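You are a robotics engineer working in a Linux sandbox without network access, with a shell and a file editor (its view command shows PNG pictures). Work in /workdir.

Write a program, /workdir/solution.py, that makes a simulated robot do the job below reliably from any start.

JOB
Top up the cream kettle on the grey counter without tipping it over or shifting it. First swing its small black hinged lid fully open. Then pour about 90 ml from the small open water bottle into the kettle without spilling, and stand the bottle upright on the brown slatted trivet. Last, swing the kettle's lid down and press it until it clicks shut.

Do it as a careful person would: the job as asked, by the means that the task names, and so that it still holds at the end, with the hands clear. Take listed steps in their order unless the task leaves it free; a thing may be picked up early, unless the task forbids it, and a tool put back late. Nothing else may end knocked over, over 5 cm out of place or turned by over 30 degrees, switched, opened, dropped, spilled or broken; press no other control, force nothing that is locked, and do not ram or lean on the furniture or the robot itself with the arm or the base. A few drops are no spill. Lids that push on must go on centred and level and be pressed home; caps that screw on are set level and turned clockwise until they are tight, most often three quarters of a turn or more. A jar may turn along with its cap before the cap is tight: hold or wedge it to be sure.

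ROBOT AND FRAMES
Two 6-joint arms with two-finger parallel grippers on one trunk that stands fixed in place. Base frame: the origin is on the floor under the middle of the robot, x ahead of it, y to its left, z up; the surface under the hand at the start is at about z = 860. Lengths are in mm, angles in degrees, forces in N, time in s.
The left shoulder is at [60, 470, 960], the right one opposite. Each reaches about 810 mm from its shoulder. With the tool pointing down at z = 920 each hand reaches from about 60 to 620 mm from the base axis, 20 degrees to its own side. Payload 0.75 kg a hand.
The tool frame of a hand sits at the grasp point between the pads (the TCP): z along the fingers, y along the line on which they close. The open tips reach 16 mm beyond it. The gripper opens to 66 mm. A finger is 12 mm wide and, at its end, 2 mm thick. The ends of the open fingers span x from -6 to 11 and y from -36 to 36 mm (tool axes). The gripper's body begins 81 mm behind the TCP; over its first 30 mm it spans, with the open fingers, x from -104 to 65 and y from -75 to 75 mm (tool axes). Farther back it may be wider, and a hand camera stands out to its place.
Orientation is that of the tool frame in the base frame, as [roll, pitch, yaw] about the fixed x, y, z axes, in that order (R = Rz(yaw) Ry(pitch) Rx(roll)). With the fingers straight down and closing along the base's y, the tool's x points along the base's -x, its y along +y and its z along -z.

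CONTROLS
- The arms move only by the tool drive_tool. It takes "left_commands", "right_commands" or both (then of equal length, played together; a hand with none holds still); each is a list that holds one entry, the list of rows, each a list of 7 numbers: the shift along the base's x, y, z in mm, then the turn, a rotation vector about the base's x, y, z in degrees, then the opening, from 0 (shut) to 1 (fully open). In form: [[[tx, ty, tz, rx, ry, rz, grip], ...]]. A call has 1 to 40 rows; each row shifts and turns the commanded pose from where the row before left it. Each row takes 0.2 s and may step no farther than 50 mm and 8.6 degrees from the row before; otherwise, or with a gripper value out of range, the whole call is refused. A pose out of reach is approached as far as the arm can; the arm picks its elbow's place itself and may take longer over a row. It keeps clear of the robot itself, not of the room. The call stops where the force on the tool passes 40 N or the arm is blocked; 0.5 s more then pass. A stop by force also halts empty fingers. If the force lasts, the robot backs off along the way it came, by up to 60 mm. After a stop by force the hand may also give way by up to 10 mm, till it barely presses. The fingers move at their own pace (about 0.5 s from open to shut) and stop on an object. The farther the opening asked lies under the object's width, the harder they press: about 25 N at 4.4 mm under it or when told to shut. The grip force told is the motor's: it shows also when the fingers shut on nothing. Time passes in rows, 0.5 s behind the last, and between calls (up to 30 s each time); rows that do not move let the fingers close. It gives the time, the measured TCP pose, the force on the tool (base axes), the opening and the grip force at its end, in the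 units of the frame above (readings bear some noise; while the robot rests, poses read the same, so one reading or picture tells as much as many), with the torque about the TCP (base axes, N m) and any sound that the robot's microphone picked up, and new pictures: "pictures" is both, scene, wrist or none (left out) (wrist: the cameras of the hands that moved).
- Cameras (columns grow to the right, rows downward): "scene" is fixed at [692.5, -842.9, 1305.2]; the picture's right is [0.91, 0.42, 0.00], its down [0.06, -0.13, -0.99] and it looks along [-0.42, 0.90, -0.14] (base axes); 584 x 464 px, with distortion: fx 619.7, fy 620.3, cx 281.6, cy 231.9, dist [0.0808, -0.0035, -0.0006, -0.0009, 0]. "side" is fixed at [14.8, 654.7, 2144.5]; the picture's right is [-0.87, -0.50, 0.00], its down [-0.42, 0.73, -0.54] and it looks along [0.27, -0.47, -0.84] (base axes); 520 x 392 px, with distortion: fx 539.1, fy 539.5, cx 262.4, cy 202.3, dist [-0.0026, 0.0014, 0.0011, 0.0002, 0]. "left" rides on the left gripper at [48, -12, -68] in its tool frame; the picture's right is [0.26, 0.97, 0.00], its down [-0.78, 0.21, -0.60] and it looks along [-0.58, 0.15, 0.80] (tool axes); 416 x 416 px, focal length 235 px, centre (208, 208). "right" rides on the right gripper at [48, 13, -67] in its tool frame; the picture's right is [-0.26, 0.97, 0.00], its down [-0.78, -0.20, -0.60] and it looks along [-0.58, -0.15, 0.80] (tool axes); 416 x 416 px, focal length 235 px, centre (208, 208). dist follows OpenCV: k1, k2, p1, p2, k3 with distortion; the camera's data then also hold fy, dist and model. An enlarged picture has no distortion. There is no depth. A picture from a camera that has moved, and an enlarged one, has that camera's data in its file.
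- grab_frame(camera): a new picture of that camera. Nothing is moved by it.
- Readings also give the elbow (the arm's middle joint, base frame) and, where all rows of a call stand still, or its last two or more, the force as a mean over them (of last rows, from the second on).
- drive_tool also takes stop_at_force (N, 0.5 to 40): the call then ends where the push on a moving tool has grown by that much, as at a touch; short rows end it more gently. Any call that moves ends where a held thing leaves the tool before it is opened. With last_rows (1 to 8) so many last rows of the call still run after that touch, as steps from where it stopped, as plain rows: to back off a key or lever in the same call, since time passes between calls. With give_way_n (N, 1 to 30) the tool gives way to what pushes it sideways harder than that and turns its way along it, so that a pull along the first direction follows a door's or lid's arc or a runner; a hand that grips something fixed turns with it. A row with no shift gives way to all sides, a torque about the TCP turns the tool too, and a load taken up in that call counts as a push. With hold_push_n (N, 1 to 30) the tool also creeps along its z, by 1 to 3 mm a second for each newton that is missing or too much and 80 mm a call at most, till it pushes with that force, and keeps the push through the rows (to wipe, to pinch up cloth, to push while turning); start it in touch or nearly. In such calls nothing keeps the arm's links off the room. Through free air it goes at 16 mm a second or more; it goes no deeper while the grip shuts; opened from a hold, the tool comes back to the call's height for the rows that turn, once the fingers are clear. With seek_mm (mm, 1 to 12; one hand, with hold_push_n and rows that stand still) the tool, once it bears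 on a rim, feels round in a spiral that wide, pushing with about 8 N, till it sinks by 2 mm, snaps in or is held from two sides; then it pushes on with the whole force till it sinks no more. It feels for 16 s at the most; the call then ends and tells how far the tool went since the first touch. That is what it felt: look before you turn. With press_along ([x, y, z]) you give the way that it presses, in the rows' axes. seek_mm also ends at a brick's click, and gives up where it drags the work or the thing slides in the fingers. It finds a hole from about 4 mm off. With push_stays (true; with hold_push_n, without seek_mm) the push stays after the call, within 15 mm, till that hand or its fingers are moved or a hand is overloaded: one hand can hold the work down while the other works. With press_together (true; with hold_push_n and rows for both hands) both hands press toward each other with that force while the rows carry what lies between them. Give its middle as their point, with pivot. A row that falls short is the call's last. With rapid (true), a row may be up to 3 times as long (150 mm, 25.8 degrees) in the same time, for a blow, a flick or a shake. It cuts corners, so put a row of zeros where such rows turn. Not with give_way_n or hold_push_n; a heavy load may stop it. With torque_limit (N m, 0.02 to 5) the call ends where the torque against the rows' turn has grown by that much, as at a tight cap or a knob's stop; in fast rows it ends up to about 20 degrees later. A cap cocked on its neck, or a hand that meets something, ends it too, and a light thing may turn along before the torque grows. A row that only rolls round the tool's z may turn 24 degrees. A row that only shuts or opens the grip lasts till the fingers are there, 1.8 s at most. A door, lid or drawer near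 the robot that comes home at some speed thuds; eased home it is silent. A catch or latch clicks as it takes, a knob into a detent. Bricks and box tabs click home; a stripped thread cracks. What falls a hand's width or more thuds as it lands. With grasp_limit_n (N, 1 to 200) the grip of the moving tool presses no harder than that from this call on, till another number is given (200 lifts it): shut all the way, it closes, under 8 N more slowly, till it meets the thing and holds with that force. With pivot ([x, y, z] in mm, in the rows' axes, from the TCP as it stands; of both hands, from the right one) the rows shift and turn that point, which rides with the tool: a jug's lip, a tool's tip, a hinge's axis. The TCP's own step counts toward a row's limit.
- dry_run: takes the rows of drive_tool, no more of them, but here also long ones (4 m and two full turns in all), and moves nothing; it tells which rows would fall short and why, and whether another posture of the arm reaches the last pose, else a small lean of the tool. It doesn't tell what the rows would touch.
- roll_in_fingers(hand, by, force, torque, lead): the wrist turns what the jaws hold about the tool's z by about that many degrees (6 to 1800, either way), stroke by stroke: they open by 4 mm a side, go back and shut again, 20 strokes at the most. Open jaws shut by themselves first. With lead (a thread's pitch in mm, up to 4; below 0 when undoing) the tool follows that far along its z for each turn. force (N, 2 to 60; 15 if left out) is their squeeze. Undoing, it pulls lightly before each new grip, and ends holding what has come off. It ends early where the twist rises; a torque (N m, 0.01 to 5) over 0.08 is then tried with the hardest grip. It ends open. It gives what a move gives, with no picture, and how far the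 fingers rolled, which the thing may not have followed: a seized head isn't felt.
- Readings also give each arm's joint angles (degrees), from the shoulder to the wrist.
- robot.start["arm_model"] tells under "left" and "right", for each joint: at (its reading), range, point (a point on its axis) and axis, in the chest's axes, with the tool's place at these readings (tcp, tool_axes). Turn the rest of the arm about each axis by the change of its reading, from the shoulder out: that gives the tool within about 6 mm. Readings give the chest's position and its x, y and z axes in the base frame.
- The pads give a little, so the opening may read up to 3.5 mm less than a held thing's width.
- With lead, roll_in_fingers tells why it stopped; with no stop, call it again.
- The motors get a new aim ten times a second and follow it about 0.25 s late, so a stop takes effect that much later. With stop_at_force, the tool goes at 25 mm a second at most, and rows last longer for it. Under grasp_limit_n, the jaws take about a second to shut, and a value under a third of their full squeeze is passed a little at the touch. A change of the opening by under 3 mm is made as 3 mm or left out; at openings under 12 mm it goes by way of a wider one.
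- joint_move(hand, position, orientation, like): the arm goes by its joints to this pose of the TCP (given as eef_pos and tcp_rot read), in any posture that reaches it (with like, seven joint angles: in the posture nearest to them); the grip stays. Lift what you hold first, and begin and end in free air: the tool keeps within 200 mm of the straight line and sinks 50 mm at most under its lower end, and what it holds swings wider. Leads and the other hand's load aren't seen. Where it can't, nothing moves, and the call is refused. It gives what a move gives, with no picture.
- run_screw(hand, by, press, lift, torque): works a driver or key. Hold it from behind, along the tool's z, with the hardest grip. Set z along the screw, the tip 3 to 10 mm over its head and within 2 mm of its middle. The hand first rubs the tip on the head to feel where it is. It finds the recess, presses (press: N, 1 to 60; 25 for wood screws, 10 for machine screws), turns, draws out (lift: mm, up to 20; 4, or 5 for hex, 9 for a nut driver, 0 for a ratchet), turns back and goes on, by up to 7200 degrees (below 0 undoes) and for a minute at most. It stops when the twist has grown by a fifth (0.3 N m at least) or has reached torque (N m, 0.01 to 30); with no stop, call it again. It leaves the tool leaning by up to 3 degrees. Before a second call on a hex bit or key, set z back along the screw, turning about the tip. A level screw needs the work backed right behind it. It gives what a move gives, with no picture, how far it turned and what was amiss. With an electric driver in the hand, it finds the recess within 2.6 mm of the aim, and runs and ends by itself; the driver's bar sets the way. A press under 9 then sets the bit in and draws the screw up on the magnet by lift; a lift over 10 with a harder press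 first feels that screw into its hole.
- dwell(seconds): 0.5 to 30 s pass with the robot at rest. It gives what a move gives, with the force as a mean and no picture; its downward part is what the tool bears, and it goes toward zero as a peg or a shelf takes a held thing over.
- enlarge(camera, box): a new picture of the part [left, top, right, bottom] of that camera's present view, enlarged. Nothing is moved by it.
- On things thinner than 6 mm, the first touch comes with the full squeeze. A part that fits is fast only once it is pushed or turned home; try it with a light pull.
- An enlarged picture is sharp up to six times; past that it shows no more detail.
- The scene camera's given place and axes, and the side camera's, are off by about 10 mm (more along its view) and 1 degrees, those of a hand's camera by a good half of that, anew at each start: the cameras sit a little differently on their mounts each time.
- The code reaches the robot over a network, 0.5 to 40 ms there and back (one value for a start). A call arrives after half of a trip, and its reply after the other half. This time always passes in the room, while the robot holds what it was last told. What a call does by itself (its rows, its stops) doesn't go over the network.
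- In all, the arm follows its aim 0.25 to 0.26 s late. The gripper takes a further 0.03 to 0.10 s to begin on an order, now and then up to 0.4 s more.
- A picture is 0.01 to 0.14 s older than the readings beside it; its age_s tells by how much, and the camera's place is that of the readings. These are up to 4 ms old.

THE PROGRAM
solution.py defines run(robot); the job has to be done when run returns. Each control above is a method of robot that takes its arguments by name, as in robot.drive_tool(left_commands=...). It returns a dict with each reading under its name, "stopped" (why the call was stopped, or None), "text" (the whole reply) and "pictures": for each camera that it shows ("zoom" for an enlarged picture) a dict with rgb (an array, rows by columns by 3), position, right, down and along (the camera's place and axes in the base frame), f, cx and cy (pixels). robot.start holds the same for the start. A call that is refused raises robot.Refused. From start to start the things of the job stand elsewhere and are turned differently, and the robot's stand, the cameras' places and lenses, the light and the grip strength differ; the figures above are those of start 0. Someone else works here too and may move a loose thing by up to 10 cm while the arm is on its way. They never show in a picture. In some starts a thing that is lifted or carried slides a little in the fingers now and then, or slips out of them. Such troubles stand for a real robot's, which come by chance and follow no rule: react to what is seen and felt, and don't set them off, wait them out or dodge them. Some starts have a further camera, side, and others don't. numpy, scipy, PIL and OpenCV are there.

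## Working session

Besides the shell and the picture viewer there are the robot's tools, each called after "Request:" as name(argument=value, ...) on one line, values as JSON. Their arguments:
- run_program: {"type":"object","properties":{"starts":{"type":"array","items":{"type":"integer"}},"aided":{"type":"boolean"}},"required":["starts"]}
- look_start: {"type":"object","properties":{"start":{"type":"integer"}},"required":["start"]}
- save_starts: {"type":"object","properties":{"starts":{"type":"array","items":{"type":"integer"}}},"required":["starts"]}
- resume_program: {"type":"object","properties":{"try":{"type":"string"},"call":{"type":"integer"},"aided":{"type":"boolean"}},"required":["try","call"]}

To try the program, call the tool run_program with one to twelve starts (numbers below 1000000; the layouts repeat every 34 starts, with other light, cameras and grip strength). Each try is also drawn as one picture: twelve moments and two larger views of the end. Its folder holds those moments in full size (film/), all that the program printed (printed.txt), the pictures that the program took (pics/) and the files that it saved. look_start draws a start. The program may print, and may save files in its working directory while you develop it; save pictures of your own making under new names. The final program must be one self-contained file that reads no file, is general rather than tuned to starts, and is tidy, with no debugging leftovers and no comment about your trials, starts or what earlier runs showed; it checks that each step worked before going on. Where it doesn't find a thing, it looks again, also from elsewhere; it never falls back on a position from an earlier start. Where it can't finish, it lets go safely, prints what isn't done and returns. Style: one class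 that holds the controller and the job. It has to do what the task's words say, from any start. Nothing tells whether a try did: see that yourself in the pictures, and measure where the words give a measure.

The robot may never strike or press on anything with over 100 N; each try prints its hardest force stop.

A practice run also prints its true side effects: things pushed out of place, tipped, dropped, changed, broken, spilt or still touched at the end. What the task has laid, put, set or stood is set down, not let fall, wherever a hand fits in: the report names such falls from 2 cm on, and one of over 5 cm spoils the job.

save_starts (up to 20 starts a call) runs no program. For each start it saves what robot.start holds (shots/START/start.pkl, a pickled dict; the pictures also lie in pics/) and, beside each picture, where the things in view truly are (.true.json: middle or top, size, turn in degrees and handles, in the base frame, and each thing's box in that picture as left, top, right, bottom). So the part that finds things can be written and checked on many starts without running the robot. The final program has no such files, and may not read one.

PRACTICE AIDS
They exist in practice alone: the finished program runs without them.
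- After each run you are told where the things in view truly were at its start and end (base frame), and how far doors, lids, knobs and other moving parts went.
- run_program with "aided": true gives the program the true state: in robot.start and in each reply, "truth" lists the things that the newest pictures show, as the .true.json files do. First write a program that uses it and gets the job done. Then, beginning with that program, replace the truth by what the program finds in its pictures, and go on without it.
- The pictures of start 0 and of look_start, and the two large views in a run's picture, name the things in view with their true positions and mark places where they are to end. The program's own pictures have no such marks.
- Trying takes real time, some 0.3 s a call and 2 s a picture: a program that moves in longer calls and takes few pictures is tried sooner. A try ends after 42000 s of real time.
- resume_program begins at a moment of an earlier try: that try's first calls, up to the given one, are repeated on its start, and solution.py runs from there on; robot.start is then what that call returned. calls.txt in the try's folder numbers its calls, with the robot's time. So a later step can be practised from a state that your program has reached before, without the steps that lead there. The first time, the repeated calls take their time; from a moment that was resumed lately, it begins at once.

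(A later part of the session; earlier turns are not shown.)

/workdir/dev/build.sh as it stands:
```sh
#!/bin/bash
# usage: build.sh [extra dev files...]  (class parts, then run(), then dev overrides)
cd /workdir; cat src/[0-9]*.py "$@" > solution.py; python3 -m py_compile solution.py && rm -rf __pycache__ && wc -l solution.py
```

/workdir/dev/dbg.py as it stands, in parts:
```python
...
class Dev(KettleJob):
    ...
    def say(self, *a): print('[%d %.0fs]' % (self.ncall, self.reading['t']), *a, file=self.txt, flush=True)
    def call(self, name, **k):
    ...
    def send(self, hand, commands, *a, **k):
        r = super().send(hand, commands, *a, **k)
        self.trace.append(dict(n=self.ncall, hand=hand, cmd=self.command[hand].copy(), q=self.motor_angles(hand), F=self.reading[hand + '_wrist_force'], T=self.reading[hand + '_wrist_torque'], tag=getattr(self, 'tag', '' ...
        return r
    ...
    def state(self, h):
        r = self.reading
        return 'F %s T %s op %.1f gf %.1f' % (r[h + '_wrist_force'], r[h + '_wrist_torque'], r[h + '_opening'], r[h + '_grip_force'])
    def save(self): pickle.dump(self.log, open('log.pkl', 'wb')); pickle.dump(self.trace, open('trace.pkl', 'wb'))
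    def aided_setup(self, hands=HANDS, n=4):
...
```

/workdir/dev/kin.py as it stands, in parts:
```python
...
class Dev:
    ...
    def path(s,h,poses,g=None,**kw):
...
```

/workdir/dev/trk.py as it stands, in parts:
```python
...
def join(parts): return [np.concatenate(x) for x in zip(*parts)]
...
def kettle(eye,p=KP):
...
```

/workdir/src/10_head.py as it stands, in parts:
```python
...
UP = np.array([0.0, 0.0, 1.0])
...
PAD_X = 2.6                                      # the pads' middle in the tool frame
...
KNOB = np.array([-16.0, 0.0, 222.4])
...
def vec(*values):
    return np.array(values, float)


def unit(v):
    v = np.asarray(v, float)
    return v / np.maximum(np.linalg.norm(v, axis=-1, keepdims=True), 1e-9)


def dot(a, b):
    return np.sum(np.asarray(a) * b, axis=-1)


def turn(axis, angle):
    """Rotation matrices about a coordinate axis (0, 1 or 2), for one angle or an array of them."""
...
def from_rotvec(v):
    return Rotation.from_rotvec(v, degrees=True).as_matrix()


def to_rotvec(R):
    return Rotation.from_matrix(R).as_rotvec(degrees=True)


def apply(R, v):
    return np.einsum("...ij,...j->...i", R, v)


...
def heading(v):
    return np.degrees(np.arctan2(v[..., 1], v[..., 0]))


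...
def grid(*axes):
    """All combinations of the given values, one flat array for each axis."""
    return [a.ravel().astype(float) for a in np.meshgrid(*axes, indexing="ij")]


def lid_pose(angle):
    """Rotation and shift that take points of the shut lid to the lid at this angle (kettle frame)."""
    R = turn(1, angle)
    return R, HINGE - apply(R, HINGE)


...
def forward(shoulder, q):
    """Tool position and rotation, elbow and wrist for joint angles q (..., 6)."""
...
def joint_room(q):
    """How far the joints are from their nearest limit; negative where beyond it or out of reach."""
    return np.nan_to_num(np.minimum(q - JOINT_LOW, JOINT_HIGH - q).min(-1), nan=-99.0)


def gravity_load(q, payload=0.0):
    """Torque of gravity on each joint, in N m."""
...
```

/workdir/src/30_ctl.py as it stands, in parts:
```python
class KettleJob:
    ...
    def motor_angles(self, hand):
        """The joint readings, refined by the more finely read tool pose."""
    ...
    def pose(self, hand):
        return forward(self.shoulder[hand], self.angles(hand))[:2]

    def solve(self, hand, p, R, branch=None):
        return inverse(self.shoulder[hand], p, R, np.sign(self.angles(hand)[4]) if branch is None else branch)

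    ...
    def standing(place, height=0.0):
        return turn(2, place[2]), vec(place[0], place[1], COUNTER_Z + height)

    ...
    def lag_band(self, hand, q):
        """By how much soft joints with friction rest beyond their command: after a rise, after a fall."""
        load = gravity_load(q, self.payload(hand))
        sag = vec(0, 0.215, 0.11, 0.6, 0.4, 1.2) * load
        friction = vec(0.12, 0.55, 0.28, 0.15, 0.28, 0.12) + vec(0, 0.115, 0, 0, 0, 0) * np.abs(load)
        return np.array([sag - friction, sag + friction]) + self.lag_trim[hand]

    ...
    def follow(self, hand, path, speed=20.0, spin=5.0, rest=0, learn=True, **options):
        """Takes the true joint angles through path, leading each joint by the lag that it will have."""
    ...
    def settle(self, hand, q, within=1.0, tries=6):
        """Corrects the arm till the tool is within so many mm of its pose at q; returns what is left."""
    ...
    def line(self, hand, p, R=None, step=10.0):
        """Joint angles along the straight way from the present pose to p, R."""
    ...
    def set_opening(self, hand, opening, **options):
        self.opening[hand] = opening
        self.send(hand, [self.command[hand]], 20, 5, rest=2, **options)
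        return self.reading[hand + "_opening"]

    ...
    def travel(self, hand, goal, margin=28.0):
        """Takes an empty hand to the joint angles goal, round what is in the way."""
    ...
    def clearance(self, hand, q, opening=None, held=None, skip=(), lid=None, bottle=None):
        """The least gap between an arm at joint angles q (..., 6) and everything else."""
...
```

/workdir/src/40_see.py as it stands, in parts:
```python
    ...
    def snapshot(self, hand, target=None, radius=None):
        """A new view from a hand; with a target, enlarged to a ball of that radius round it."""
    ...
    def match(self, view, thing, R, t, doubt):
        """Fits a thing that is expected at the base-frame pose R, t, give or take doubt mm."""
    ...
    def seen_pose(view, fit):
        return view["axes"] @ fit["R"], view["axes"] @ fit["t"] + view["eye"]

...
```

Request:
run_program(starts=[0,13,3], aided=true)

```text
start 0: the program ran to its end; ended at 34 s after 51 calls; force stops 0; side effects: none; picture: runs/013_start0/film.png
truly, at the start (base frame, mm): kettle lid middle [423.0, -88.0, 1059.0], turned to -0.0 degrees (shut 0.0, open 82.0); small water bottle middle [582.0, 151.0, 964.0], turned 112.0 degrees; kettle middle [443.0, -68.0, 958.0], turned 46.0 degrees; metal trivet middle [405.0, 226.0, 864.0], turned -137.0 degrees; paper cup middle [360.0, 650.0, 890.0], turned 0.0 degrees; coffee cup middle [526.0, -510.0, 888.0], turned -110.0 degrees; coffee pot middle [489.0, -672.0, 918.0], turned -110.0 degrees; bottle cap middle [500.0, 785.0, 1159.0], turned -10.0 degrees; plastic beaker middle [500.0, 785.0, 1145.0], turned 5.0 degrees; bottle cap middle [550.0, 380.0, 867.0], turned 0.0 degrees; right hot plate heat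 dial middle [603.0, -565.0, 903.0], turned to 210.0 degrees (shut 210.0, open 0.0); tall water bottle middle [500.0, 785.0, 1006.0], turned -10.0 degrees; left hot plate heat dial middle [603.0, -335.0, 903.0], turned to 210.0 degrees (shut 210.0, open 0.0)
truly, at the end (base frame, mm): kettle lid middle [406.0, -110.0, 1059.0], turned to -0.0 degrees (shut 0.0, open 82.0); small water bottle middle [582.0, 151.0, 964.0], turned 112.0 degrees; kettle middle [426.0, -90.0, 958.0], turned 46.0 degrees; metal trivet middle [405.0, 226.0, 864.0], turned -137.0 degrees; kettle switch middle [512.0, -139.0, 882.0], turned to 0.0 degrees (shut 0.0, open 14.0); paper cup middle [360.0, 650.0, 890.0], turned 0.0 degrees; left hot plate heat dial middle [603.0, -335.0, 903.0], turned to 210.0 degrees (shut 210.0, open 0.0); bottle cap middle [500.0, 785.0, 1159.0], turned -10.0 degrees; plastic beaker middle [500.0, 785.0, 1145.0], turned 5.0 degrees; bottle cap middle [550.0, 380.0, 867.0], turned 0.0 degrees; tall water bottle middle [500.0, 785.0, 1006.0], turned -10.0 degrees; kettle base middle [766.0, -96.0, 871.0], turned 60.0 degrees; tea tin lid middle [775.0, 100.0, 979.0], turned -90.0 degrees
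truly, parts that move: kettle lid turns from 0 (shut) to 82 (open) degrees: -0 at the start, -0 to 0.1 on the way, -0 at the end; right hot plate heat dial turns from 210 (shut) to 0 (open) degrees: 210 at the start, 210 to 210 on the way, 210 at the end; left hot plate heat dial turns from 210 (shut) to 0 (open) degrees: 210 at the start, 210 to 210 on the way, 210 at the end; kettle switch turns from 0 (shut) to 14 (open) degrees: -0 at the start, -0 to -0 on the way, 0 at the end

start 13: the program ran to its end; ended at 22 s after 30 calls; force stops 0; side effects: none; picture: runs/013_start13/film.png
truly, at the start (base frame, mm): kettle lid middle [395.0, -136.0, 1059.0], turned to -0.0 degrees (shut 0.0, open 82.0); small water bottle middle [459.0, 32.0, 964.0], turned 1.0 degrees; kettle middle [369.0, -147.0, 958.0], turned -156.0 degrees; metal trivet middle [399.0, 201.0, 864.0], turned 37.0 degrees; paper cup middle [360.0, 550.0, 890.0], turned 0.0 degrees; bottle cap middle [500.0, 685.0, 1159.0], turned -10.0 degrees; plastic beaker middle [500.0, 685.0, 1145.0], turned 5.0 degrees; tall water bottle middle [500.0, 685.0, 1006.0], turned -10.0 degrees; coffee cup middle [526.0, -610.0, 888.0], turned -110.0 degrees; left hot plate heat dial middle [603.0, -435.0, 903.0], turned to 210.0 degrees (shut 210.0, open 0.0); bottle cap middle [535.0, 800.0, 1174.0], turned -40.0 degrees; coffee pot middle [489.0, -772.0, 918.0], turned -110.0 degrees; bottle cap middle [550.0, 280.0, 867.0], turned 0.0 degrees; grey-capped bottle middle [535.0, 800.0, 1014.0], turned -40.0 degrees; right hot plate heat dial middle [603.0, -665.0, 903.0], turned to 210.0 degrees (shut 210.0, open 0.0)
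truly, at the end (base frame, mm): kettle lid middle [395.0, -136.0, 1062.0], turned to 2.8 degrees (shut 0.0, open 82.0); small water bottle middle [459.0, 32.0, 964.0], turned 1.0 degrees; kettle middle [369.0, -147.0, 958.0], turned -156.0 degrees; metal trivet middle [399.0, 201.0, 864.0], turned 37.0 degrees; kettle switch middle [308.0, -69.0, 882.0], turned to 0.0 degrees (shut 0.0, open 14.0); paper cup middle [360.0, 550.0, 890.0], turned 0.0 degrees; bottle cap middle [500.0, 685.0, 1159.0], turned -10.0 degrees; plastic beaker middle [500.0, 685.0, 1145.0], turned 5.0 degrees; tall water bottle middle [500.0, 685.0, 1006.0], turned -10.0 degrees; bottle cap middle [535.0, 800.0, 1174.0], turned -40.0 degrees; tea tin lid middle [775.0, 0.0, 979.0], turned -90.0 degrees; left hot plate heat dial middle [603.0, -435.0, 903.0], turned to 210.0 degrees (shut 210.0, open 0.0); bottle cap middle [550.0, 280.0, 867.0], turned 0.0 degrees; kettle base middle [766.0, -196.0, 871.0], turned 60.0 degrees; tea tin middle [775.0, 0.0, 921.0], turned -90.0 degrees; grey-capped bottle middle [535.0, 800.0, 1014.0], turned -40.0 degrees
truly, parts that move: kettle lid turns from 0 (shut) to 82 (open) degrees: -0 at the start, -0 to 4.5 on the way, 2.8 at the end; left hot plate heat dial turns from 210 (shut) to 0 (open) degrees: 210 at the start, 210 to 210 on the way, 210 at the end; right hot plate heat dial turns from 210 (shut) to 0 (open) degrees: 210 at the start, 210 to 210 on the way, 210 at the end; kettle switch turns from 0 (shut) to 14 (open) degrees: -0 at the start, -0 to -0 on the way, 0 at the end

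start 3: the program ran to its end; ended at 21 s after 27 calls; force stops 0; side effects: none; picture: runs/013_start3/film.png
truly, at the start (base frame, mm): kettle lid middle [620.0, -317.0, 1059.0], turned to -0.0 degrees (shut 0.0, open 82.0); small water bottle middle [530.0, -128.0, 964.0], turned 148.0 degrees; kettle middle [592.0, -316.0, 958.0], turned 178.0 degrees; metal trivet middle [418.0, 187.0, 864.0], turned 40.0 degrees; paper cup middle [460.0, 450.0, 890.0], turned 0.0 degrees; bottle cap middle [600.0, 585.0, 1159.0], turned -10.0 degrees; plastic beaker middle [600.0, 585.0, 1145.0], turned 5.0 degrees; tall water bottle middle [600.0, 585.0, 1006.0], turned -10.0 degrees; washing machine power button middle [359.0, 472.0, 760.0], slid to -0.0 (shut 0.0, open 2.0); washing machine start button middle [359.0, 367.0, 760.0], slid to -0.0 (shut 0.0, open 2.0); washing machine program dial middle [351.0, 627.0, 776.0], turned to -0.0 degrees (shut 0.0, open 315.0); grey-capped bottle middle [635.0, 700.0, 1014.0], turned -40.0 degrees
truly, at the end (base frame, mm): kettle lid middle [620.0, -317.0, 1062.0], turned to 2.8 degrees (shut 0.0, open 82.0); small water bottle middle [530.0, -128.0, 964.0], turned 148.0 degrees; kettle middle [592.0, -315.0, 958.0], turned 178.0 degrees; metal trivet middle [418.0, 187.0, 864.0], turned 40.0 degrees; kettle switch middle [571.0, -218.0, 882.0], turned to 0.0 degrees (shut 0.0, open 14.0); left hot plate heat dial middle [703.0, -535.0, 903.0], turned to 210.0 degrees (shut 210.0, open 0.0); paper cup middle [460.0, 450.0, 890.0], turned 0.0 degrees; bottle cap middle [600.0, 585.0, 1159.0], turned -10.0 degrees; plastic beaker middle [600.0, 585.0, 1145.0], turned 5.0 degrees; kettle base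 middle [866.0, -296.0, 871.0], turned 60.0 degrees; tea tin lid middle [875.0, -100.0, 979.0], turned -90.0 degrees; tall water bottle middle [600.0, 585.0, 1006.0], turned -10.0 degrees; tea tin middle [875.0, -100.0, 921.0], turned -90.0 degrees; washing machine power button middle [359.0, 472.0, 760.0], slid to -0.0 (shut 0.0, open 2.0); washing machine start button middle [359.0, 367.0, 760.0], slid to -0.0 (shut 0.0, open 2.0); washing machine program dial middle [351.0, 627.0, 776.0], turned to -0.0 degrees (shut 0.0, open 315.0)
truly, parts that move: kettle lid turns from 0 (shut) to 82 (open) degrees: -0 at the start, -0 to 2.8 on the way, 2.8 at the end; washing machine power button slides from 0 (shut) to 2 (open) mm: -0 at the start, -0 to -0 on the way, -0 at the end; washing machine start button slides from 0 (shut) to 2 (open) mm: -0 at the start, -0 to -0 on the way, -0 at the end; washing machine program dial turns from 0 (shut) to 315 (open) degrees: -0 at the start, -0 to -0 on the way, -0 at the end; kettle switch turns from 0 (shut) to 14 (open) degrees: -0 at the start, -0 to -0 on the way, 0 at the end; left hot plate heat dial turns from 210 (shut) to 0 (open) degrees: 210 at the start, 210 to 210 on the way, 210 at the end
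```

```bash
cd /workdir; for s in 0 13 3; do sed -n '/plan/,$p' runs/013_start$s/dev.txt; done
```

```text
[8 8s] plan 50.0 0.5964361457863774 0.0 1.0 5.270745034758278 [46.93 -0.49 98.53 -0.   31.96  0.  ]
[11 12s] True 1.2168105317038171
[12 12s] near 0.8666455149650574 40.732337951660156 [0.66 0.71 0.06]
[21 20s] at knob [ 0.26 -1.14 -1.74] F [-0.5, 1.1, -9.6] T [0.14, -0.28, -0.02] op 45.1 gf 0.1
[22 22s] F [2.5, 3.4, -2.9] T [0.27, 0.03, 0.12] op 23.0 gf 25.4
[24 22s] 0 [-0.14 -0.08  0.04] [0. 0. 0.] [ 3.88  2.46 -4.1 ] (0.0, array([0., 0., 0.]), 0, 46.0)
[26 23s] 1 [-0.28 -0.11  0.13] [0.08 0.05 0.  ] [ 0.47 -0.93 -6.4 ] (0.0, array([0., 0., 0.]), 0, 46.0)
[28 24s] 2 [-0.37 -0.07  0.16] [0.25 0.12 0.  ] [ 5.97  1.13 -2.7 ] (0.1, array([0., 0., 0.]), 0, 46.0)
[30 25s] 3 [-0.42 -0.05  0.17] [0.47 0.16 0.  ] [ -5.71   0.77 -12.2 ] (0.1, array([-1.41,  0.03,  0.  ]), 0, 46.0)
[32 26s] 4 [-0.56 -0.18  0.29] [0.72 0.19 0.  ] [-2.2 -0.3 -9.6] (0.1, array([-1.41,  0.03,  0.  ]), 0, 46.0)
[34 26s] 5 [-0.09 -0.14  0.86] [1.05 0.3  0.  ] [-0.3  -0.84 -6.6 ] (0.1, array([-1.41,  0.03,  0.  ]), 0, 46.0)
[36 27s] 6 [ 0.64 -0.53  1.81] [1.11 0.38 0.  ] [-0.14 -0.14 -8.  ] (0.1, array([-2.14, -0.66,  1.  ]), 1, 46.0)
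[38 28s] 7 [ 0.89 -0.2   2.24] [0.72 0.7  0.  ] [  1.11  -1.02 -15.2 ] (0.1, array([-2.14, -0.66,  1.  ]), 2, 46.0)
[40 29s] 8 [2.19 0.93 3.95] [0.19 0.82 0.  ] [  9.77   0.2  -12.1 ] (0.1, array([-4.24,  0.1 ,  2.  ]), 3, 46.0)
[42 30s] 9 [2.31 1.19 4.47] [-1.13  0.27  0.  ] [  2.37   1.43 -19.8 ] (0.1, array([-4.93,  0.82,  2.  ]), 3, 46.0)
[44 30s] 10 [2.21 0.88 4.83] [-2.52 -0.45  0.  ] [ 13.48   1.95 -13.4 ] (0.1, array([-5.66,  0.13,  2.  ]), 3, 46.0)
[46 31s] 11 [2.26 0.24 5.82] [-3.84 -0.98  0.  ] [ 18.93   1.75 -12.2 ] (0.1, array([-7.07,  0.16,  3.  ]), 4, 46.0)
[48 32s] 12 [ 2.52 -0.45  7.74] [-5.2  -1.12  0.  ] [ 21.85  -0.16 -10.3 ] (0.1, array([-11.34,  -1.15,   4.  ]), 6, 46.0)
[51 34s] end (-0.0, array([-26.93,  -2.2 ,   0.  ]), 0, 46.0)
[8 8s] plan 50.0 200.40533719675196 0.0 1.0 5.206204924538213 [ 44.29  -3.3  101.79   0.    31.51  -0.  ]
[9 9s] True 1.8218406968195504
[10 9s] near 0.73384690284729 30.821569442749023 [-1.1   0.14  2.58]
[15 15s] at knob [0.15 0.26 0.4 ] F [11.0, 11.7, 2.7] T [0.01, -0.16, -0.03] op 45.0 gf 0.1
[16 16s] F [12.4, 14.9, 2.3] T [-0.4, 0.19, -0.08] op 22.7 gf 32.8
[18 17s] 0 [0.19 0.13 0.12] [0. 0. 0.] [-6.94 -2.83 -4.2 ] (0.1, array([0., 0., 0.]), 0, -156.0)
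[20 18s] 1 [0.29 0.02 0.21] [-0.12 -0.08  0.  ] [-1.85 -1.7  -9.  ] (0.1, array([0., 0., 0.]), 0, -156.0)
[22 19s] 2 [ 0.31 -0.05  0.22] [-0.29 -0.09  0.  ] [-4.72 -2.5  -6.  ] (0.1, array([0., 0., 0.]), 0, -156.0)
[24 19s] 3 [ 0.37 -0.05  0.33] [-0.47 -0.06  0.  ] [  3.08   0.28 -15.9 ] (0.2, array([0., 0., 0.]), 0, -156.0)
[26 20s] 4 [ 0.27 -0.04  0.46] [-0.7  -0.02  0.  ] [  3.49   0.97 -14.8 ] (0.3, array([0., 0., 0.]), 0, -156.0)
[28 21s] 5 [-1.1   0.27  6.67] [-0.86 -0.    0.  ] [ 2.21 -1.19 -9.8 ] (4.5, array([-1.83,  0.81,  1.  ]), 1, -156.0)
[30 22s] end (2.8, array([0., 0., 0.]), 0, -156.0)
[8 7s] plan 50.0 -163.08773099721725 0.0 1.0 5.268804073304381 [14.82 16.98 75.11 -0.   37.91 -0.  ]
[10 9s] True 1.302995161666446
[11 9s] near 0.8280202150344849 31.464767456054688 [-1.44  1.33  0.24]
[16 15s] at knob [-0.17  0.34 -0.9 ] F [-9.1, -2.4, -8.5] T [0.07, -0.19, -0.05] op 45.1 gf 0.0
[17 17s] F [-3.8, 0.1, -1.3] T [-0.01, -0.09, 0.1] op 22.4 gf 25.1
[19 17s] 0 [0.41 0.1  0.08] [0. 0. 0.] [16.07  3.79 -7.4 ] (0.1, array([0., 0., 0.]), 0, 178.0)
[21 18s] 1 [0.34 0.33 0.47] [-0.25 -0.06  0.  ] [13.08  3.48 -5.4 ] (0.2, array([1.  , 0.04, 0.  ]), 0, 178.0)
[23 19s] 2 [ 0.19 -0.11  0.95] [-0.45 -0.26  0.  ] [ 8.    0.19 -2.2 ] (0.8, array([0., 0., 0.]), 0, 178.0)
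[25 20s] 3 [-1.76 -0.45  3.53] [-0.56 -0.2   0.  ] [ 4.85  1.48 -5.4 ] (2.5, array([-0.96, -1.04,  1.  ]), 1, 178.0)
[27 21s] end (2.8, array([ 0.04, -1.  ,  0.  ]), 0, 178.0)
```

```bash
cd /workdir; cat > dev/x1.py <<'EOF'
COMP = vec(1.33, 0.215, 0.25, 5.7, 1.55, 5.7)
def jac(d, h):
    q = d.motor_angles(h); P, R = forward(d.shoulder[h], q + np.vstack([np.zeros(6), .01 * np.eye(6)]))[:2]
    return np.c_[(P[1:] - P[0]) / 1000, np.radians(to_rotvec(R[1:] @ R[0].T))] / math.radians(.01)
def run(robot):
    d = Dev(robot)
    try:
        d.aided_setup(('right',), 4); h = 'right'; couple = abs(d.kettle[2]) < 90
        Rk, tk = d.standing(d.kettle); knob = Rk @ KNOB + tk
        lean, az, roll, br = grid(np.arange(20, 61, 5), heading(knob - d.shoulder[h]) + np.arange(-20, 21, 5), (90, -90) if couple else (0, 180), (1, -1))
        R = turn(2, az) @ turn(1, 180. - lean) @ turn(2, roll); depth = 10.5 if couple else 9
        P = knob - apply(R, vec(PAD_X, 0, depth))
        q = d.solve(h, P, R, br); ok = (joint_room(q) > 3) & (joint_room(d.solve(h, P - 30 * R[..., 2], R, br)) > 3) & (joint_room(d.solve(h, P + 10 * UP, R, br)) > 3)
        cl = np.full(len(q), -99.); cl[ok] = d.clearance(h, q[ok], opening=23, skip=('knob',))
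        i = np.argmax(np.minimum(cl, 0) - 0.1 * np.abs(lean - (30 if couple else 50)) - 100 * ~ok - 20 * np.abs(dot(R[..., 1], Rk[:, int(couple)]))); d.say('plan', lean[i], az[i] - d.kettle[2], roll[i], br[i], cl[i], q[i])
        R0 = R[i]; pre = d.solve(h, P[i] - 30 * R0[:, 2], R0, br[i]); d.say(d.travel(h, pre), d.settle(h, pre, 2))
        v = d.snapshot(h); f = d.match(v, 'kettle', Rk, tk, 10); delta = 0
        if f:
            Rs, ts = d.seen_pose(v, f); delta = Rs @ KNOB + ts - knob; d.say('near', f['quality'], f['support'], delta)
        K0 = np.array(d.T['kettle']['centre'])
        def truth():
            d.snapshot(h); return (d.T['kettle lid']['now'], (np.array(d.T['kettle']['centre']) - K0) @ Rk, d.T['kettle']['tilt'], d.T['kettle']['yaw'])
        d.set_opening(h, 34); path = d.line(h, P[i] + delta - UP * (not couple), R0); d.follow(h, path, speed=8); d.settle(h, path[-1], 1.5)
        d.follow(h, d.solve(h, P[i] + delta, R0)); d.say('at knob', (d.pose(h)[0] - P[i] - delta) @ Rk, d.state(h))
        d.set_opening(h, 0); d.say(d.state(h), truth())
        p0, R0 = d.pose(h); q0 = d.motor_angles(h); J = jac(d, h); u = Rk @ unit(vec(-.1, 0, 1)); k0 = p0 + R0 @ vec(PAD_X, 0, depth)
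        def goal(a, shift):
            R = from_rotvec(a * Rk[:, 1]) @ R0; return d.solve(h, k0 + shift - R @ vec(PAD_X, 0, depth), R)
        rate = goal(1. * couple, u) - goal(0, 0); d.say(rate)
        band = d.lag_band(h, q0); lag = np.where(rate > 0, band[0], band[1]); lag = np.where(np.abs(rate) > 0.02, lag, q0 - d.command[h]); bias = np.zeros(3); d.tag = 'pull'
        for k in range(0, 16):
            wrench = np.r_[max(k - 4, 0) * u * .7, min(k * .12, .6) * Rk[:, 1]] if couple else np.r_[k * u, 0, 0, 0]
            strain = COMP * vec(1, 1.5, 1, 1, 1, 1) * (J @ wrench)
            d.send(h, [q0 - lag + strain + goal(.5 * k * couple, bias) - goal(0, 0)], 20, 5)
            p, R = d.pose(h); moved = p + R @ vec(PAD_X, 0, depth) - k0; t = truth()
            d.say(k, moved @ Rk, to_rotvec(R @ R0.T) @ Rk, bias @ Rk, d.reading[h + '_wrist_torque'] @ Rk, d.reading[h + '_opening'], t)
            bias[:2] -= 0.6 * moved[:2]
            if t[0] > 2 or moved[2] > 5: break
        d.tag = ''
        if not couple:
            def at(a):
                RL, tL = lid_pose(a); return goal(0.2 * a, Rk @ (RL @ KNOB + tL - KNOB))
            now = 3
            for a in (12, 30, 50, 65, 75, 80, 84):
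                d.follow(h, [at(x) for x in np.linspace(now, a, int((a - now) / 4) + 2)], speed=6); t = truth()
                d.set_opening(h, 40); d.call('dwell', seconds=10); t2 = truth(); d.say(a, t, t2); now = t2[0]
                if a == 84: break
                if abs(now - a) > 2: d.follow(h, [at(x) for x in np.linspace(a, now, int(abs(a - now) / 4) + 2)], speed=6); d.settle(h, at(now), 1.5)
                d.set_opening(h, 0)
        d.set_opening(h, 45); d.say('end', truth())
    finally: d.save()
EOF
dev/build.sh dev/dbg.py dev/x1.py
```

```text
969 solution.py
```

Request:
run_program(starts=[0,3], aided=true)

```text
start 0: the program ran to its end; ended at 35 s after 55 calls; force stops 0; side effects: none; picture: runs/014_start0/film.png
truly, at the start (base frame, mm): kettle lid middle [423.0, -88.0, 1059.0], turned to -0.0 degrees (shut 0.0, open 82.0); small water bottle middle [582.0, 151.0, 964.0], turned 112.0 degrees; kettle middle [443.0, -68.0, 958.0], turned 46.0 degrees; metal trivet middle [405.0, 226.0, 864.0], turned -137.0 degrees; paper cup middle [360.0, 650.0, 890.0], turned 0.0 degrees; coffee cup middle [526.0, -510.0, 888.0], turned -110.0 degrees; coffee pot middle [489.0, -672.0, 918.0], turned -110.0 degrees; bottle cap middle [500.0, 785.0, 1159.0], turned -10.0 degrees; plastic beaker middle [500.0, 785.0, 1145.0], turned 5.0 degrees; bottle cap middle [550.0, 380.0, 867.0], turned 0.0 degrees; right hot plate heat dial middle [603.0, -565.0, 903.0], turned to 210.0 degrees (shut 210.0, open 0.0); tall water bottle middle [500.0, 785.0, 1006.0], turned -10.0 degrees; left hot plate heat dial middle [603.0, -335.0, 903.0], turned to 210.0 degrees (shut 210.0, open 0.0)
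truly, at the end (base frame, mm): kettle lid middle [421.0, -90.0, 1059.0], turned to -0.0 degrees (shut 0.0, open 82.0); small water bottle middle [582.0, 151.0, 964.0], turned 112.0 degrees; kettle middle [441.0, -70.0, 958.0], turned 46.0 degrees; metal trivet middle [405.0, 226.0, 864.0], turned -137.0 degrees; kettle switch middle [527.0, -121.0, 882.0], turned to 0.0 degrees (shut 0.0, open 14.0); paper cup middle [360.0, 650.0, 890.0], turned 0.0 degrees; left hot plate heat dial middle [603.0, -335.0, 903.0], turned to 210.0 degrees (shut 210.0, open 0.0); bottle cap middle [500.0, 785.0, 1159.0], turned -10.0 degrees; plastic beaker middle [500.0, 785.0, 1145.0], turned 5.0 degrees; bottle cap middle [550.0, 380.0, 867.0], turned 0.0 degrees; tall water bottle middle [500.0, 785.0, 1006.0], turned -10.0 degrees; kettle base middle [766.0, -96.0, 871.0], turned 60.0 degrees
truly, parts that move: kettle lid turns from 0 (shut) to 82 (open) degrees: -0 at the start, -0 to 0.2 on the way, -0 at the end; right hot plate heat dial turns from 210 (shut) to 0 (open) degrees: 210 at the start, 210 to 210 on the way, 210 at the end; left hot plate heat dial turns from 210 (shut) to 0 (open) degrees: 210 at the start, 210 to 210 on the way, 210 at the end; kettle switch turns from 0 (shut) to 14 (open) degrees: -0 at the start, -0 to -0 on the way, 0 at the end

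start 3: the program ran to its end; ended at 150 s after 72 calls; force stops 0; side effects: none; picture: runs/014_start3/film.png
truly, at the start (base frame, mm): kettle lid middle [620.0, -317.0, 1059.0], turned to -0.0 degrees (shut 0.0, open 82.0); small water bottle middle [530.0, -128.0, 964.0], turned 148.0 degrees; kettle middle [592.0, -316.0, 958.0], turned 178.0 degrees; metal trivet middle [418.0, 187.0, 864.0], turned 40.0 degrees; paper cup middle [460.0, 450.0, 890.0], turned 0.0 degrees; bottle cap middle [600.0, 585.0, 1159.0], turned -10.0 degrees; plastic beaker middle [600.0, 585.0, 1145.0], turned 5.0 degrees; tall water bottle middle [600.0, 585.0, 1006.0], turned -10.0 degrees; washing machine power button middle [359.0, 472.0, 760.0], slid to -0.0 (shut 0.0, open 2.0); washing machine start button middle [359.0, 367.0, 760.0], slid to -0.0 (shut 0.0, open 2.0); washing machine program dial middle [351.0, 627.0, 776.0], turned to -0.0 degrees (shut 0.0, open 315.0); grey-capped bottle middle [635.0, 700.0, 1014.0], turned -40.0 degrees
truly, at the end (base frame, mm): kettle lid middle [569.0, -315.0, 1116.0], turned to 81.8 degrees (shut 0.0, open 82.0); small water bottle middle [530.0, -128.0, 964.0], turned 148.0 degrees; kettle middle [591.0, -316.0, 958.0], turned 177.0 degrees; metal trivet middle [418.0, 187.0, 864.0], turned 40.0 degrees; kettle switch middle [571.0, -218.0, 882.0], turned to 0.0 degrees (shut 0.0, open 14.0); paper cup middle [460.0, 450.0, 890.0], turned 0.0 degrees; bottle cap middle [600.0, 585.0, 1159.0], turned -10.0 degrees; plastic beaker middle [600.0, 585.0, 1145.0], turned 5.0 degrees; left hot plate heat dial middle [703.0, -535.0, 903.0], turned to 210.0 degrees (shut 210.0, open 0.0); tall water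 bottle middle [600.0, 585.0, 1006.0], turned -10.0 degrees; washing machine power button middle [359.0, 472.0, 760.0], slid to -0.0 (shut 0.0, open 2.0); washing machine start button middle [359.0, 367.0, 760.0], slid to -0.0 (shut 0.0, open 2.0); washing machine program dial middle [351.0, 627.0, 776.0], turned to -0.0 degrees (shut 0.0, open 315.0); kettle base middle [866.0, -296.0, 871.0], turned 60.0 degrees; tea tin lid middle [875.0, -100.0, 979.0], turned -90.0 degrees; grey-capped bottle middle [635.0, 700.0, 1014.0], turned -40.0 degrees
truly, parts that move: kettle lid turns from 0 (shut) to 82 (open) degrees: -0 at the start, -0 to 82 on the way, 81.8 at the end; washing machine power button slides from 0 (shut) to 2 (open) mm: -0 at the start, -0 to -0 on the way, -0 at the end; washing machine start button slides from 0 (shut) to 2 (open) mm: -0 at the start, -0 to -0 on the way, -0 at the end; washing machine program dial turns from 0 (shut) to 315 (open) degrees: -0 at the start, -0 to -0 on the way, -0 at the end; kettle switch turns from 0 (shut) to 14 (open) degrees: -0 at the start, -0 to -0 on the way, 0 at the end; left hot plate heat dial turns from 210 (shut) to 0 (open) degrees: 210 at the start, 210 to 210 on the way, 210 at the end
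```

```bash
cd /workdir; for s in 0 3; do sed -n '/plan/,$p' runs/014_start$s/dev.txt; done
```

```text
[8 8s] plan 30.0 1.5097111388398332 90.0 1.0 2.2853649379463263 [46.61  9.28 77.28  0.2  63.45 89.59]
[10 11s] True 1.0268646434528603
[11 11s] near 0.5911997556686401 62.07597351074219 [ 1.15 -1.1  -1.29]
[19 19s] at knob [ 0.    0.27 -1.08] F [-12.2, -13.4, -10.3] T [0.23, -0.37, 0.04] op 34.0 gf 0.0
[21 21s] F [-5.1, -6.9, -0.2] T [0.0, 0.02, 0.04] op 20.5 gf 24.5 (0.0, array([0., 0., 0.]), 0, 46.0)
[21 21s] [-0.01  0.67 -1.46  0.02  1.78 -0.  ]
[23 21s] 0 [ 0.13 -0.06  0.05] [-0.  0. -0.] [0. 0. 0.] [ 0.09 -0.25  0.06] 20.5 (0.0, array([0., 0., 0.]), 0, 46.0)
[25 22s] 1 [ 0.05 -0.05  0.09] [-0.05  0.43  0.02] [-0.08  0.04  0.  ] [ 0.09 -0.8   0.01] 20.5 (0.0, array([0., 0., 0.]), 0, 46.0)
[27 23s] 2 [ 0.01 -0.02  0.06] [-0.14  0.81  0.  ] [-0.11  0.07  0.  ] [ 0.13 -0.86  0.13] 20.5 (0.0, array([0., 0., 0.]), 0, 46.0)
[29 24s] 3 [ 0.11 -0.01 -0.1 ] [-0.12  1.45 -0.03] [-0.11  0.08  0.  ] [ 0.13 -0.9   0.06] 20.5 (0.0, array([0., 0., 0.]), 0, 46.0)
[31 24s] 4 [-0.45 -0.17 -0.25] [-0.07  2.08 -0.21] [-0.18  0.08  0.  ] [-0.08 -0.96  0.  ] 20.7 (0.0, array([-0.71, -0.7 ,  0.  ]), 0, 46.0)
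[33 25s] 5 [-0.17 -0.3  -0.21] [-0.06  2.23 -0.21] [0.09 0.18 0.  ] [-0.08 -0.99 -0.04] 20.7 (0.0, array([-0.71, -0.7 ,  0.  ]), 0, 46.0)
[35 26s] 6 [-0.29 -0.35 -0.39] [-0.04  2.9  -0.25] [0.2  0.36 0.  ] [-0.02 -0.89 -0.02] 20.7 (0.0, array([-0.71, -0.7 ,  0.  ]), 0, 46.0)
[37 27s] 7 [-0.3  -0.61 -0.45] [-0.09  3.72 -0.25] [0.37 0.57 0.  ] [-0.09 -1.   -0.11] 20.7 (0.1, array([-0.71, -0.7 ,  0.  ]), 0, 46.0)
[39 28s] 8 [-0.61 -0.57 -0.41] [-0.09  4.08 -0.24] [0.55 0.93 0.  ] [-0.08 -0.85 -0.15] 20.7 (0.0, array([-0.71, -0.7 ,  0.  ]), 0, 46.0)
[41 28s] 9 [-0.5  -0.59 -0.51] [-0.09  4.5  -0.24] [0.91 1.28 0.  ] [-0.13 -0.9  -0.11] 20.7 (0.1, array([-0.71, -0.7 ,  0.  ]), 0, 46.0)
[43 29s] 10 [-0.11 -0.41 -0.62] [-0.05  5.41 -0.3 ] [1.21 1.63 0.  ] [-0.02 -0.83  0.08] 20.7 (0.1, array([-0.71, -0.7 ,  0.  ]), 0, 46.0)
[45 30s] 11 [-0.11  0.06 -0.41] [ 0.03  5.64 -0.53] [1.28 1.88 0.  ] [ 0.09 -0.84 -0.04] 20.7 (0.1, array([-0.71, -0.7 ,  0.  ]), 0, 46.0)
[47 31s] 12 [ 0.18  0.09 -0.25] [-0.08  6.07 -0.47] [1.34 1.84 0.  ] [ 0.08 -0.87 -0.04] 20.7 (0.1, array([-0.71, -0.7 ,  0.  ]), 0, 46.0)
[49 32s] 13 [ 0.74  0.41 -0.01] [-0.06  6.56 -0.49] [1.24 1.78 0.  ] [-0.   -0.87 -0.06] 20.7 (0.2, array([-0.71, -0.7 ,  0.  ]), 0, 46.0)
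[51 33s] 14 [ 0.33  0.47 -0.19] [-0.13  6.81 -0.38] [0.79 1.54 0.  ] [ 0.01 -0.85 -0.01] 20.9 (0.2, array([-0.71, -0.7 ,  0.  ]), 0, 46.0)
[53 33s] 15 [0.57 1.29 0.27] [ 0.04  7.58 -0.25] [0.59 1.25 0.  ] [-0.24 -0.77 -0.12] 20.9 (0.1, array([-1.41,  0.01,  0.  ]), 1, 46.0)
[55 35s] end (-0.0, array([-2.83,  0.02,  0.  ]), 0, 46.0)
[8 7s] plan 50.0 -178.06212681866654 0.0 1.0 5.540971878827662 [ 19.98  18.51  72.83 -22.91  42.8   30.53]
[12 12s] True 1.8738025943566785
[13 12s] near 0.7877577543258667 26.783763885498047 [-3.38  0.65  0.47]
[17 17s] at knob [-0.51  0.77 -1.02] F [11.1, 4.1, -0.9] T [-0.12, 0.09, -0.11] op 33.9 gf 0.1
[19 18s] F [5.5, 2.3, 0.6] T [-0.06, -0.34, 0.11] op 22.7 gf 25.2 (0.1, array([1.  , 0.04, 0.  ]), 0, 178.0)
[19 18s] [-0.    0.01 -0.21  0.09  0.18 -0.12]
[21 19s] 0 [ 0.12  0.01 -0.05] [-0.05 -0.06  0.01] [0. 0. 0.] [0.04 0.47 0.17] 22.7 (0.1, array([1.  , 0.04, 0.  ]), 0, 178.0)
[23 20s] 1 [0.51 0.11 0.18] [-0.03 -0.2  -0.02] [-0.07 -0.01  0.  ] [-0.14  0.47  0.08] 23.0 (0.1, array([1.  , 0.04, 0.  ]), 0, 178.0)
[25 21s] 2 [ 0.09 -0.01  2.39] [-0.02 -0.07 -0.03] [-0.38 -0.07  0.  ] [-0.05  0.18 -0.06] 23.0 (3.1, array([0., 0., 0.]), 0, 178.0)
[30 34s] 12 (12.1, array([0., 0., 0.]), 0, 177.0) (2.8, array([0., 0., 0.]), 0, 177.0)
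[37 53s] 30 (30.7, array([0., 0., 0.]), 0, 177.0) (2.8, array([0., 0., 0.]), 0, 177.0)
[44 73s] 50 (51.8, array([0., 0., 0.]), 0, 177.0) (2.8, array([0., 0., 0.]), 0, 177.0)
[51 95s] 65 (65.6, array([ 0.04, -1.  ,  0.  ]), 0, 177.0) (2.8, array([ 0.04, -1.  ,  0.  ]), 0, 177.0)
[58 118s] 75 (75.7, array([ 1.04, -0.96,  0.  ]), 0, 177.0) (75.8, array([ 1.04, -0.96,  0.  ]), 0, 177.0)
[64 134s] 80 (79.0, array([ 1.04, -0.96,  0.  ]), 0, 177.0) (81.9, array([ 1.04, -0.96,  0.  ]), 0, 177.0)
[70 149s] 84 (82.0, array([2.  , 0.08, 0.  ]), 1, 177.0) (81.8, array([1.  , 0.04, 0.  ]), 0, 177.0)
[72 150s] end (81.8, array([1.  , 0.04, 0.  ]), 0, 177.0)
```

```bash
cd /workdir; cat > /tmp/a.py <<'EOF'
exec(open('/workdir/dev/off.py').read())
sh=vec(60,-470,960)
for r in ('013_start0','013_start13','013_start3','014_start3','014_start0'):
    L=pickle.load(open(f'/workdir/runs/{r}/trace.pkl','rb')); print(r)
    i0=[i for i,e in enumerate(L) if e['tag']=='pull'][0]
    for e in L[i0-2:]:
        if e['tag']=='pull' or e is L[i0-1] or e is L[i0-2]:
            q=e['q']; lag=e['cmd']-q; g=gravity_load(q)
            print('  ',lag[[1,2,4]], 'tau',(lag/vec(1.33,.215,.25,5.7,1.55,5.7))[[1,2,4]], 'g',g[[1,2,4]],e['F'])
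EOF
python3 /tmp/a.py
```

```text
013_start0
   [-2.29 -0.91  0.34] tau [-10.65  -3.65   0.22] g [4.97 3.85 0.54] [-0.5, 1.1, -9.6]
   [-2.22 -0.8  -0.05] tau [-10.31  -3.19  -0.03] g [4.96 3.85 0.54] [2.5, 3.4, -2.9]
   [-2.18 -0.69 -0.  ] tau [-10.12  -2.78  -0.  ] g [4.96 3.85 0.54] [0.9, 4.5, -4.1]
   [-2.33 -0.76 -0.35] tau [-10.82  -3.05  -0.23] g [4.96 3.85 0.54] [1.0, -0.3, -6.4]
   [-2.46 -0.89 -0.62] tau [-11.43  -3.55  -0.4 ] g [4.96 3.85 0.53] [3.3, 5.1, -2.7]
   [-2.58 -1.05 -0.83] tau [-11.98  -4.2   -0.54] g [4.96 3.85 0.53] [-4.5, -3.6, -12.2]
   [-2.69 -1.17 -1.15] tau [-12.49  -4.69  -0.74] g [4.96 3.85 0.53] [-1.3, -1.8, -9.6]
   [-2.81 -1.3  -1.24] tau [-13.08  -5.18  -0.8 ] g [4.96 3.85 0.54] [0.4, -0.8, -6.6]
   [-2.97 -1.4  -1.16] tau [-13.8   -5.58  -0.75] g [4.97 3.85 0.54] [0.0, -0.2, -8.0]
   [-3.2 -1.4 -1.3] tau [-14.89  -5.6   -0.84] g [4.97 3.85 0.54] [1.5, 0.1, -15.2]
   [-3.46 -1.38 -0.93] tau [-16.08  -5.54  -0.6 ] g [4.97 3.85 0.54] [6.6, 7.2, -12.1]
   [-3.86 -1.15 -1.19] tau [-17.93  -4.61  -0.77] g [4.97 3.85 0.54] [0.6, 2.7, -19.8]
   [-4.24 -0.94 -1.47] tau [-19.73  -3.77  -0.95] g [4.96 3.85 0.54] [7.9, 11.1, -13.4]
   [-4.58 -0.76 -1.63] tau [-21.28  -3.02  -1.05] g [4.96 3.86 0.54] [11.8, 14.9, -12.2]
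   [-4.85 -0.58 -1.6 ] tau [-22.58  -2.32  -1.03] g [4.95 3.86 0.55] [15.2, 15.7, -10.3]
013_start13
   [-2.   -0.22  0.16] tau [-9.28 -0.87  0.1 ] g [4.64 3.83 0.53] [11.0, 11.7, 2.7]
   [-1.94 -0.31  0.18] tau [-9.03 -1.26  0.12] g [4.64 3.83 0.53] [12.4, 14.9, 2.3]
   [-1.92 -0.86 -0.04] tau [-8.92 -3.42 -0.03] g [4.63 3.83 0.53] [5.2, 5.4, -4.2]
   [-2.03 -1.   -0.3 ] tau [-9.45 -4.   -0.19] g [4.63 3.83 0.53] [1.0, 2.3, -9.0]
   [-2.15 -1.15 -0.54] tau [-10.02  -4.6   -0.35] g [4.63 3.83 0.53] [3.3, 4.2, -6.0]
   [-2.27 -1.27 -0.85] tau [-10.57  -5.07  -0.55] g [4.63 3.83 0.53] [-2.7, -1.5, -15.9]
   [-2.4  -1.38 -1.12] tau [-11.17  -5.53  -0.72] g [4.63 3.83 0.53] [-2.8, -2.3, -14.8]
   [-2.28 -1.08 -1.16] tau [-10.61  -4.32  -0.75] g [4.62 3.85 0.53] [-2.5, 0.2, -9.8]
013_start3
   [-1.41 -1.08 -0.19] tau [-6.56 -4.33 -0.12] g [6.72 3.88 0.53] [-9.1, -2.4, -8.5]
   [-1.43 -1.   -0.21] tau [-6.64 -4.   -0.14] g [6.72 3.88 0.53] [-3.8, 0.1, -1.3]
   [-1.42 -0.96 -0.24] tau [-6.62 -3.86 -0.15] g [6.72 3.88 0.53] [-16.2, -3.2, -7.4]
   [-1.61 -0.94 -0.75] tau [-7.5  -3.76 -0.48] g [6.73 3.88 0.53] [-13.2, -3.0, -5.4]
   [-1.74 -1.11 -0.88] tau [-8.12 -4.45 -0.57] g [6.73 3.88 0.53] [-8.0, 0.1, -2.2]
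   [-1.9  -1.25 -0.23] tau [-8.83 -5.   -0.15] g [6.73 3.88 0.54] [-4.9, -1.3, -5.4]
014_start3
   [-2.43 -0.84  0.15] tau [-11.3   -3.38   0.1 ] g [6.79 3.84 0.46] [11.1, 4.1, -0.9]
   [-2.36 -0.81  0.16] tau [-10.98  -3.23   0.1 ] g [6.79 3.84 0.46] [5.5, 2.3, 0.6]
   [-2.35 -0.86  0.07] tau [-10.94  -3.44   0.04] g [6.79 3.84 0.46] [0.4, -0.3, -3.5]
   [-2.51 -0.88 -0.4 ] tau [-11.7   -3.54  -0.26] g [6.78 3.84 0.46] [-7.3, -1.7, -8.9]
   [-2.66 -0.72 -0.82] tau [-12.36  -2.87  -0.53] g [6.79 3.84 0.46] [-13.4, -3.6, -8.1]
014_start0
   [-0.37 -0.59 -0.04] tau [-1.71 -2.37 -0.03] g [5.76 3.65 0.31] [-12.2, -13.4, -10.3]
   [-0.44 -0.47  0.09] tau [-2.05 -1.89  0.06] g [5.77 3.65 0.32] [-5.1, -6.9, -0.2]
   [-0.24 -0.63  0.13] tau [-1.14 -2.53  0.08] g [5.78 3.65 0.32] [-9.3, -11.1, -0.8]
   [-0.16 -0.69  0.43] tau [-0.72 -2.75  0.28] g [5.8  3.65 0.31] [-10.1, -12.4, -3.2]
   [-0.04 -0.81  0.8 ] tau [-0.17 -3.25  0.52] g [5.82 3.64 0.31] [-9.1, -12.5, -4.0]
   [-0.11 -0.61  0.79] tau [-0.5  -2.46  0.51] g [5.85 3.64 0.3 ] [-6.8, -9.0, -1.7]
   [-0.05 -0.6   0.85] tau [-0.24 -2.38  0.55] g [5.88 3.63 0.29] [-6.9, -8.7, -1.8]
   [ 0.11 -1.07  1.49] tau [ 0.53 -4.29  0.96] g [5.89 3.63 0.29] [-7.7, -8.8, -2.2]
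   [-0.07 -1.04  1.2 ] tau [-0.31 -4.15  0.77] g [5.93 3.62 0.29] [-7.9, -9.7, -4.9]
   [-0.37 -0.74  0.62] tau [-1.74 -2.97  0.4 ] g [5.97 3.61 0.28] [-7.8, -10.7, -6.4]
   [-0.28 -1.14  0.79] tau [-1.32 -4.55  0.51] g [5.99 3.6  0.27] [-9.4, -11.1, -7.3]
   [-0.28 -1.42  0.88] tau [-1.3  -5.69  0.57] g [6.01 3.6  0.27] [-11.8, -14.4, -9.9]
   [-0.72 -0.93  0.15] tau [-3.34 -3.74  0.1 ] g [6.07 3.58 0.26] [-13.4, -16.4, -9.9]
   [-0.62 -1.35  0.46] tau [-2.88 -5.39  0.3 ] g [6.09 3.58 0.26] [-13.4, -17.3, -12.2]
   [-0.74 -1.4   0.43] tau [-3.42 -5.62  0.28] g [6.12 3.57 0.25] [-13.6, -17.0, -12.5]
   [-1.   -1.22  0.25] tau [-4.63 -4.9   0.16] g [6.16 3.57 0.25] [-14.5, -15.9, -14.0]
   [-0.92 -1.67  0.6 ] tau [-4.29 -6.68  0.39] g [6.16 3.56 0.25] [-14.1, -16.3, -16.1]
   [-1.37 -1.1  -0.06] tau [-6.35 -4.4  -0.04] g [6.22 3.55 0.24] [-15.4, -17.5, -16.7]
```

```bash
cd /workdir; cat > dev/x1.py <<'EOF'
COMP = vec(1.33, 0.215, 0.25, 5.7, 1.55, 5.7)
def jac(d, h):
    q = d.motor_angles(h); P, R = forward(d.shoulder[h], q + np.vstack([np.zeros(6), .01 * np.eye(6)]))[:2]
    return np.c_[(P[1:] - P[0]) / 1000, np.radians(to_rotvec(R[1:] @ R[0].T))] / math.radians(.01)
def run(robot):
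    d = Dev(robot)
    try:
        d.aided_setup(('left', 'right'), 3); h = 'left'
        Rk, tk = d.standing(d.kettle); knob = Rk @ KNOB + tk; spot = Rk @ vec(-72, 0, 196) + tk
        d.set_opening(h, 0); R = turn(2, heading(spot - d.shoulder[h])) @ turn(1, 180. - 65); p = spot - R @ vec(PAD_X + 4, 0, 10)
        d.travel(h, d.solve(h, p + 30 * UP, R, 1), 15); d.follow(h, d.line(h, p + 6 * UP, R)); d.snapshot(h)
        J = jac(d, h); d.follow(h, d.solve(h, p, R)); c0 = d.command[h].copy(); d.send(h, [c0 + COMP * (J[:, :3] @ (-14 * UP))], 4, 2)
        d.say('hold', (d.pose(h)[0] - p) @ Rk, d.command[h] - d.motor_angles(h)); d.snapshot(h); h = 'right'
        lean, az, roll, br = grid((50,), heading(knob - d.shoulder[h]) + np.arange(0, 1, 10), (0,), (1,))
        R = turn(2, az) @ turn(1, 180. - lean) @ turn(2, roll); i = 0
        P = knob - apply(R, vec(PAD_X, 0, 9))
        R0 = R[i]; pre = d.solve(h, P[i] - 45 * R0[:, 2], R0, br[i]); d.say(d.travel(h, pre, 10), d.settle(h, pre, 2))
        v = d.snapshot(h); f = d.match(v, 'kettle', Rk, tk, 10); delta = 0
        if f:
            Rs, ts = d.seen_pose(v, f); delta = Rs @ KNOB + ts - knob; d.say('near', f['quality'], f['support'], delta)
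        d.set_opening(h, 40); path = d.line(h, P[i] + delta - UP, R0); d.follow(h, path, speed=8); d.settle(h, path[-1], 1.5)
        d.follow(h, d.solve(h, P[i] + delta, R0)); d.set_opening(h, 0); d.say(d.state(h))
        def truth():
            d.snapshot(h); return (d.T['kettle lid']['now'], (np.array(d.T['kettle']['centre']) - K0) @ Rk, d.T['kettle']['tilt'], d.T['kettle']['yaw'])
        K0 = np.array(d.T['kettle']['centre'])
        p0, R0 = d.pose(h); q0 = d.motor_angles(h); J = jac(d, h); u = Rk @ unit(vec(0, 0, 1)); rate = d.solve(h, p0 + u, R0) - d.solve(h, p0, R0)
        band = d.lag_band(h, q0); lag = np.where(rate > 0, band[0], band[1]); lag = np.where(np.abs(rate) > 0.02, lag, q0 - d.command[h]); d.tag = 'pull'; out = []
        for k in range(0, 26):
            d.send(h, [q0 - lag + COMP * vec(1, 1.5, 1, 1, 1, 1) * (J[:, :3] @ (k * u))], 20, 5)
            moved = d.pose(h)[0] - p0; out.append('%.1f/%.1f' % ((d.command[h] - d.motor_angles(h))[4] / COMP[4] / J[4, 2], moved[2]))
            if moved[2] > 4: break
        d.say('RESULT', ' '.join(out), truth())
    finally: d.save()
EOF
dev/build.sh dev/dbg.py dev/x1.py
```

```text
951 solution.py
```

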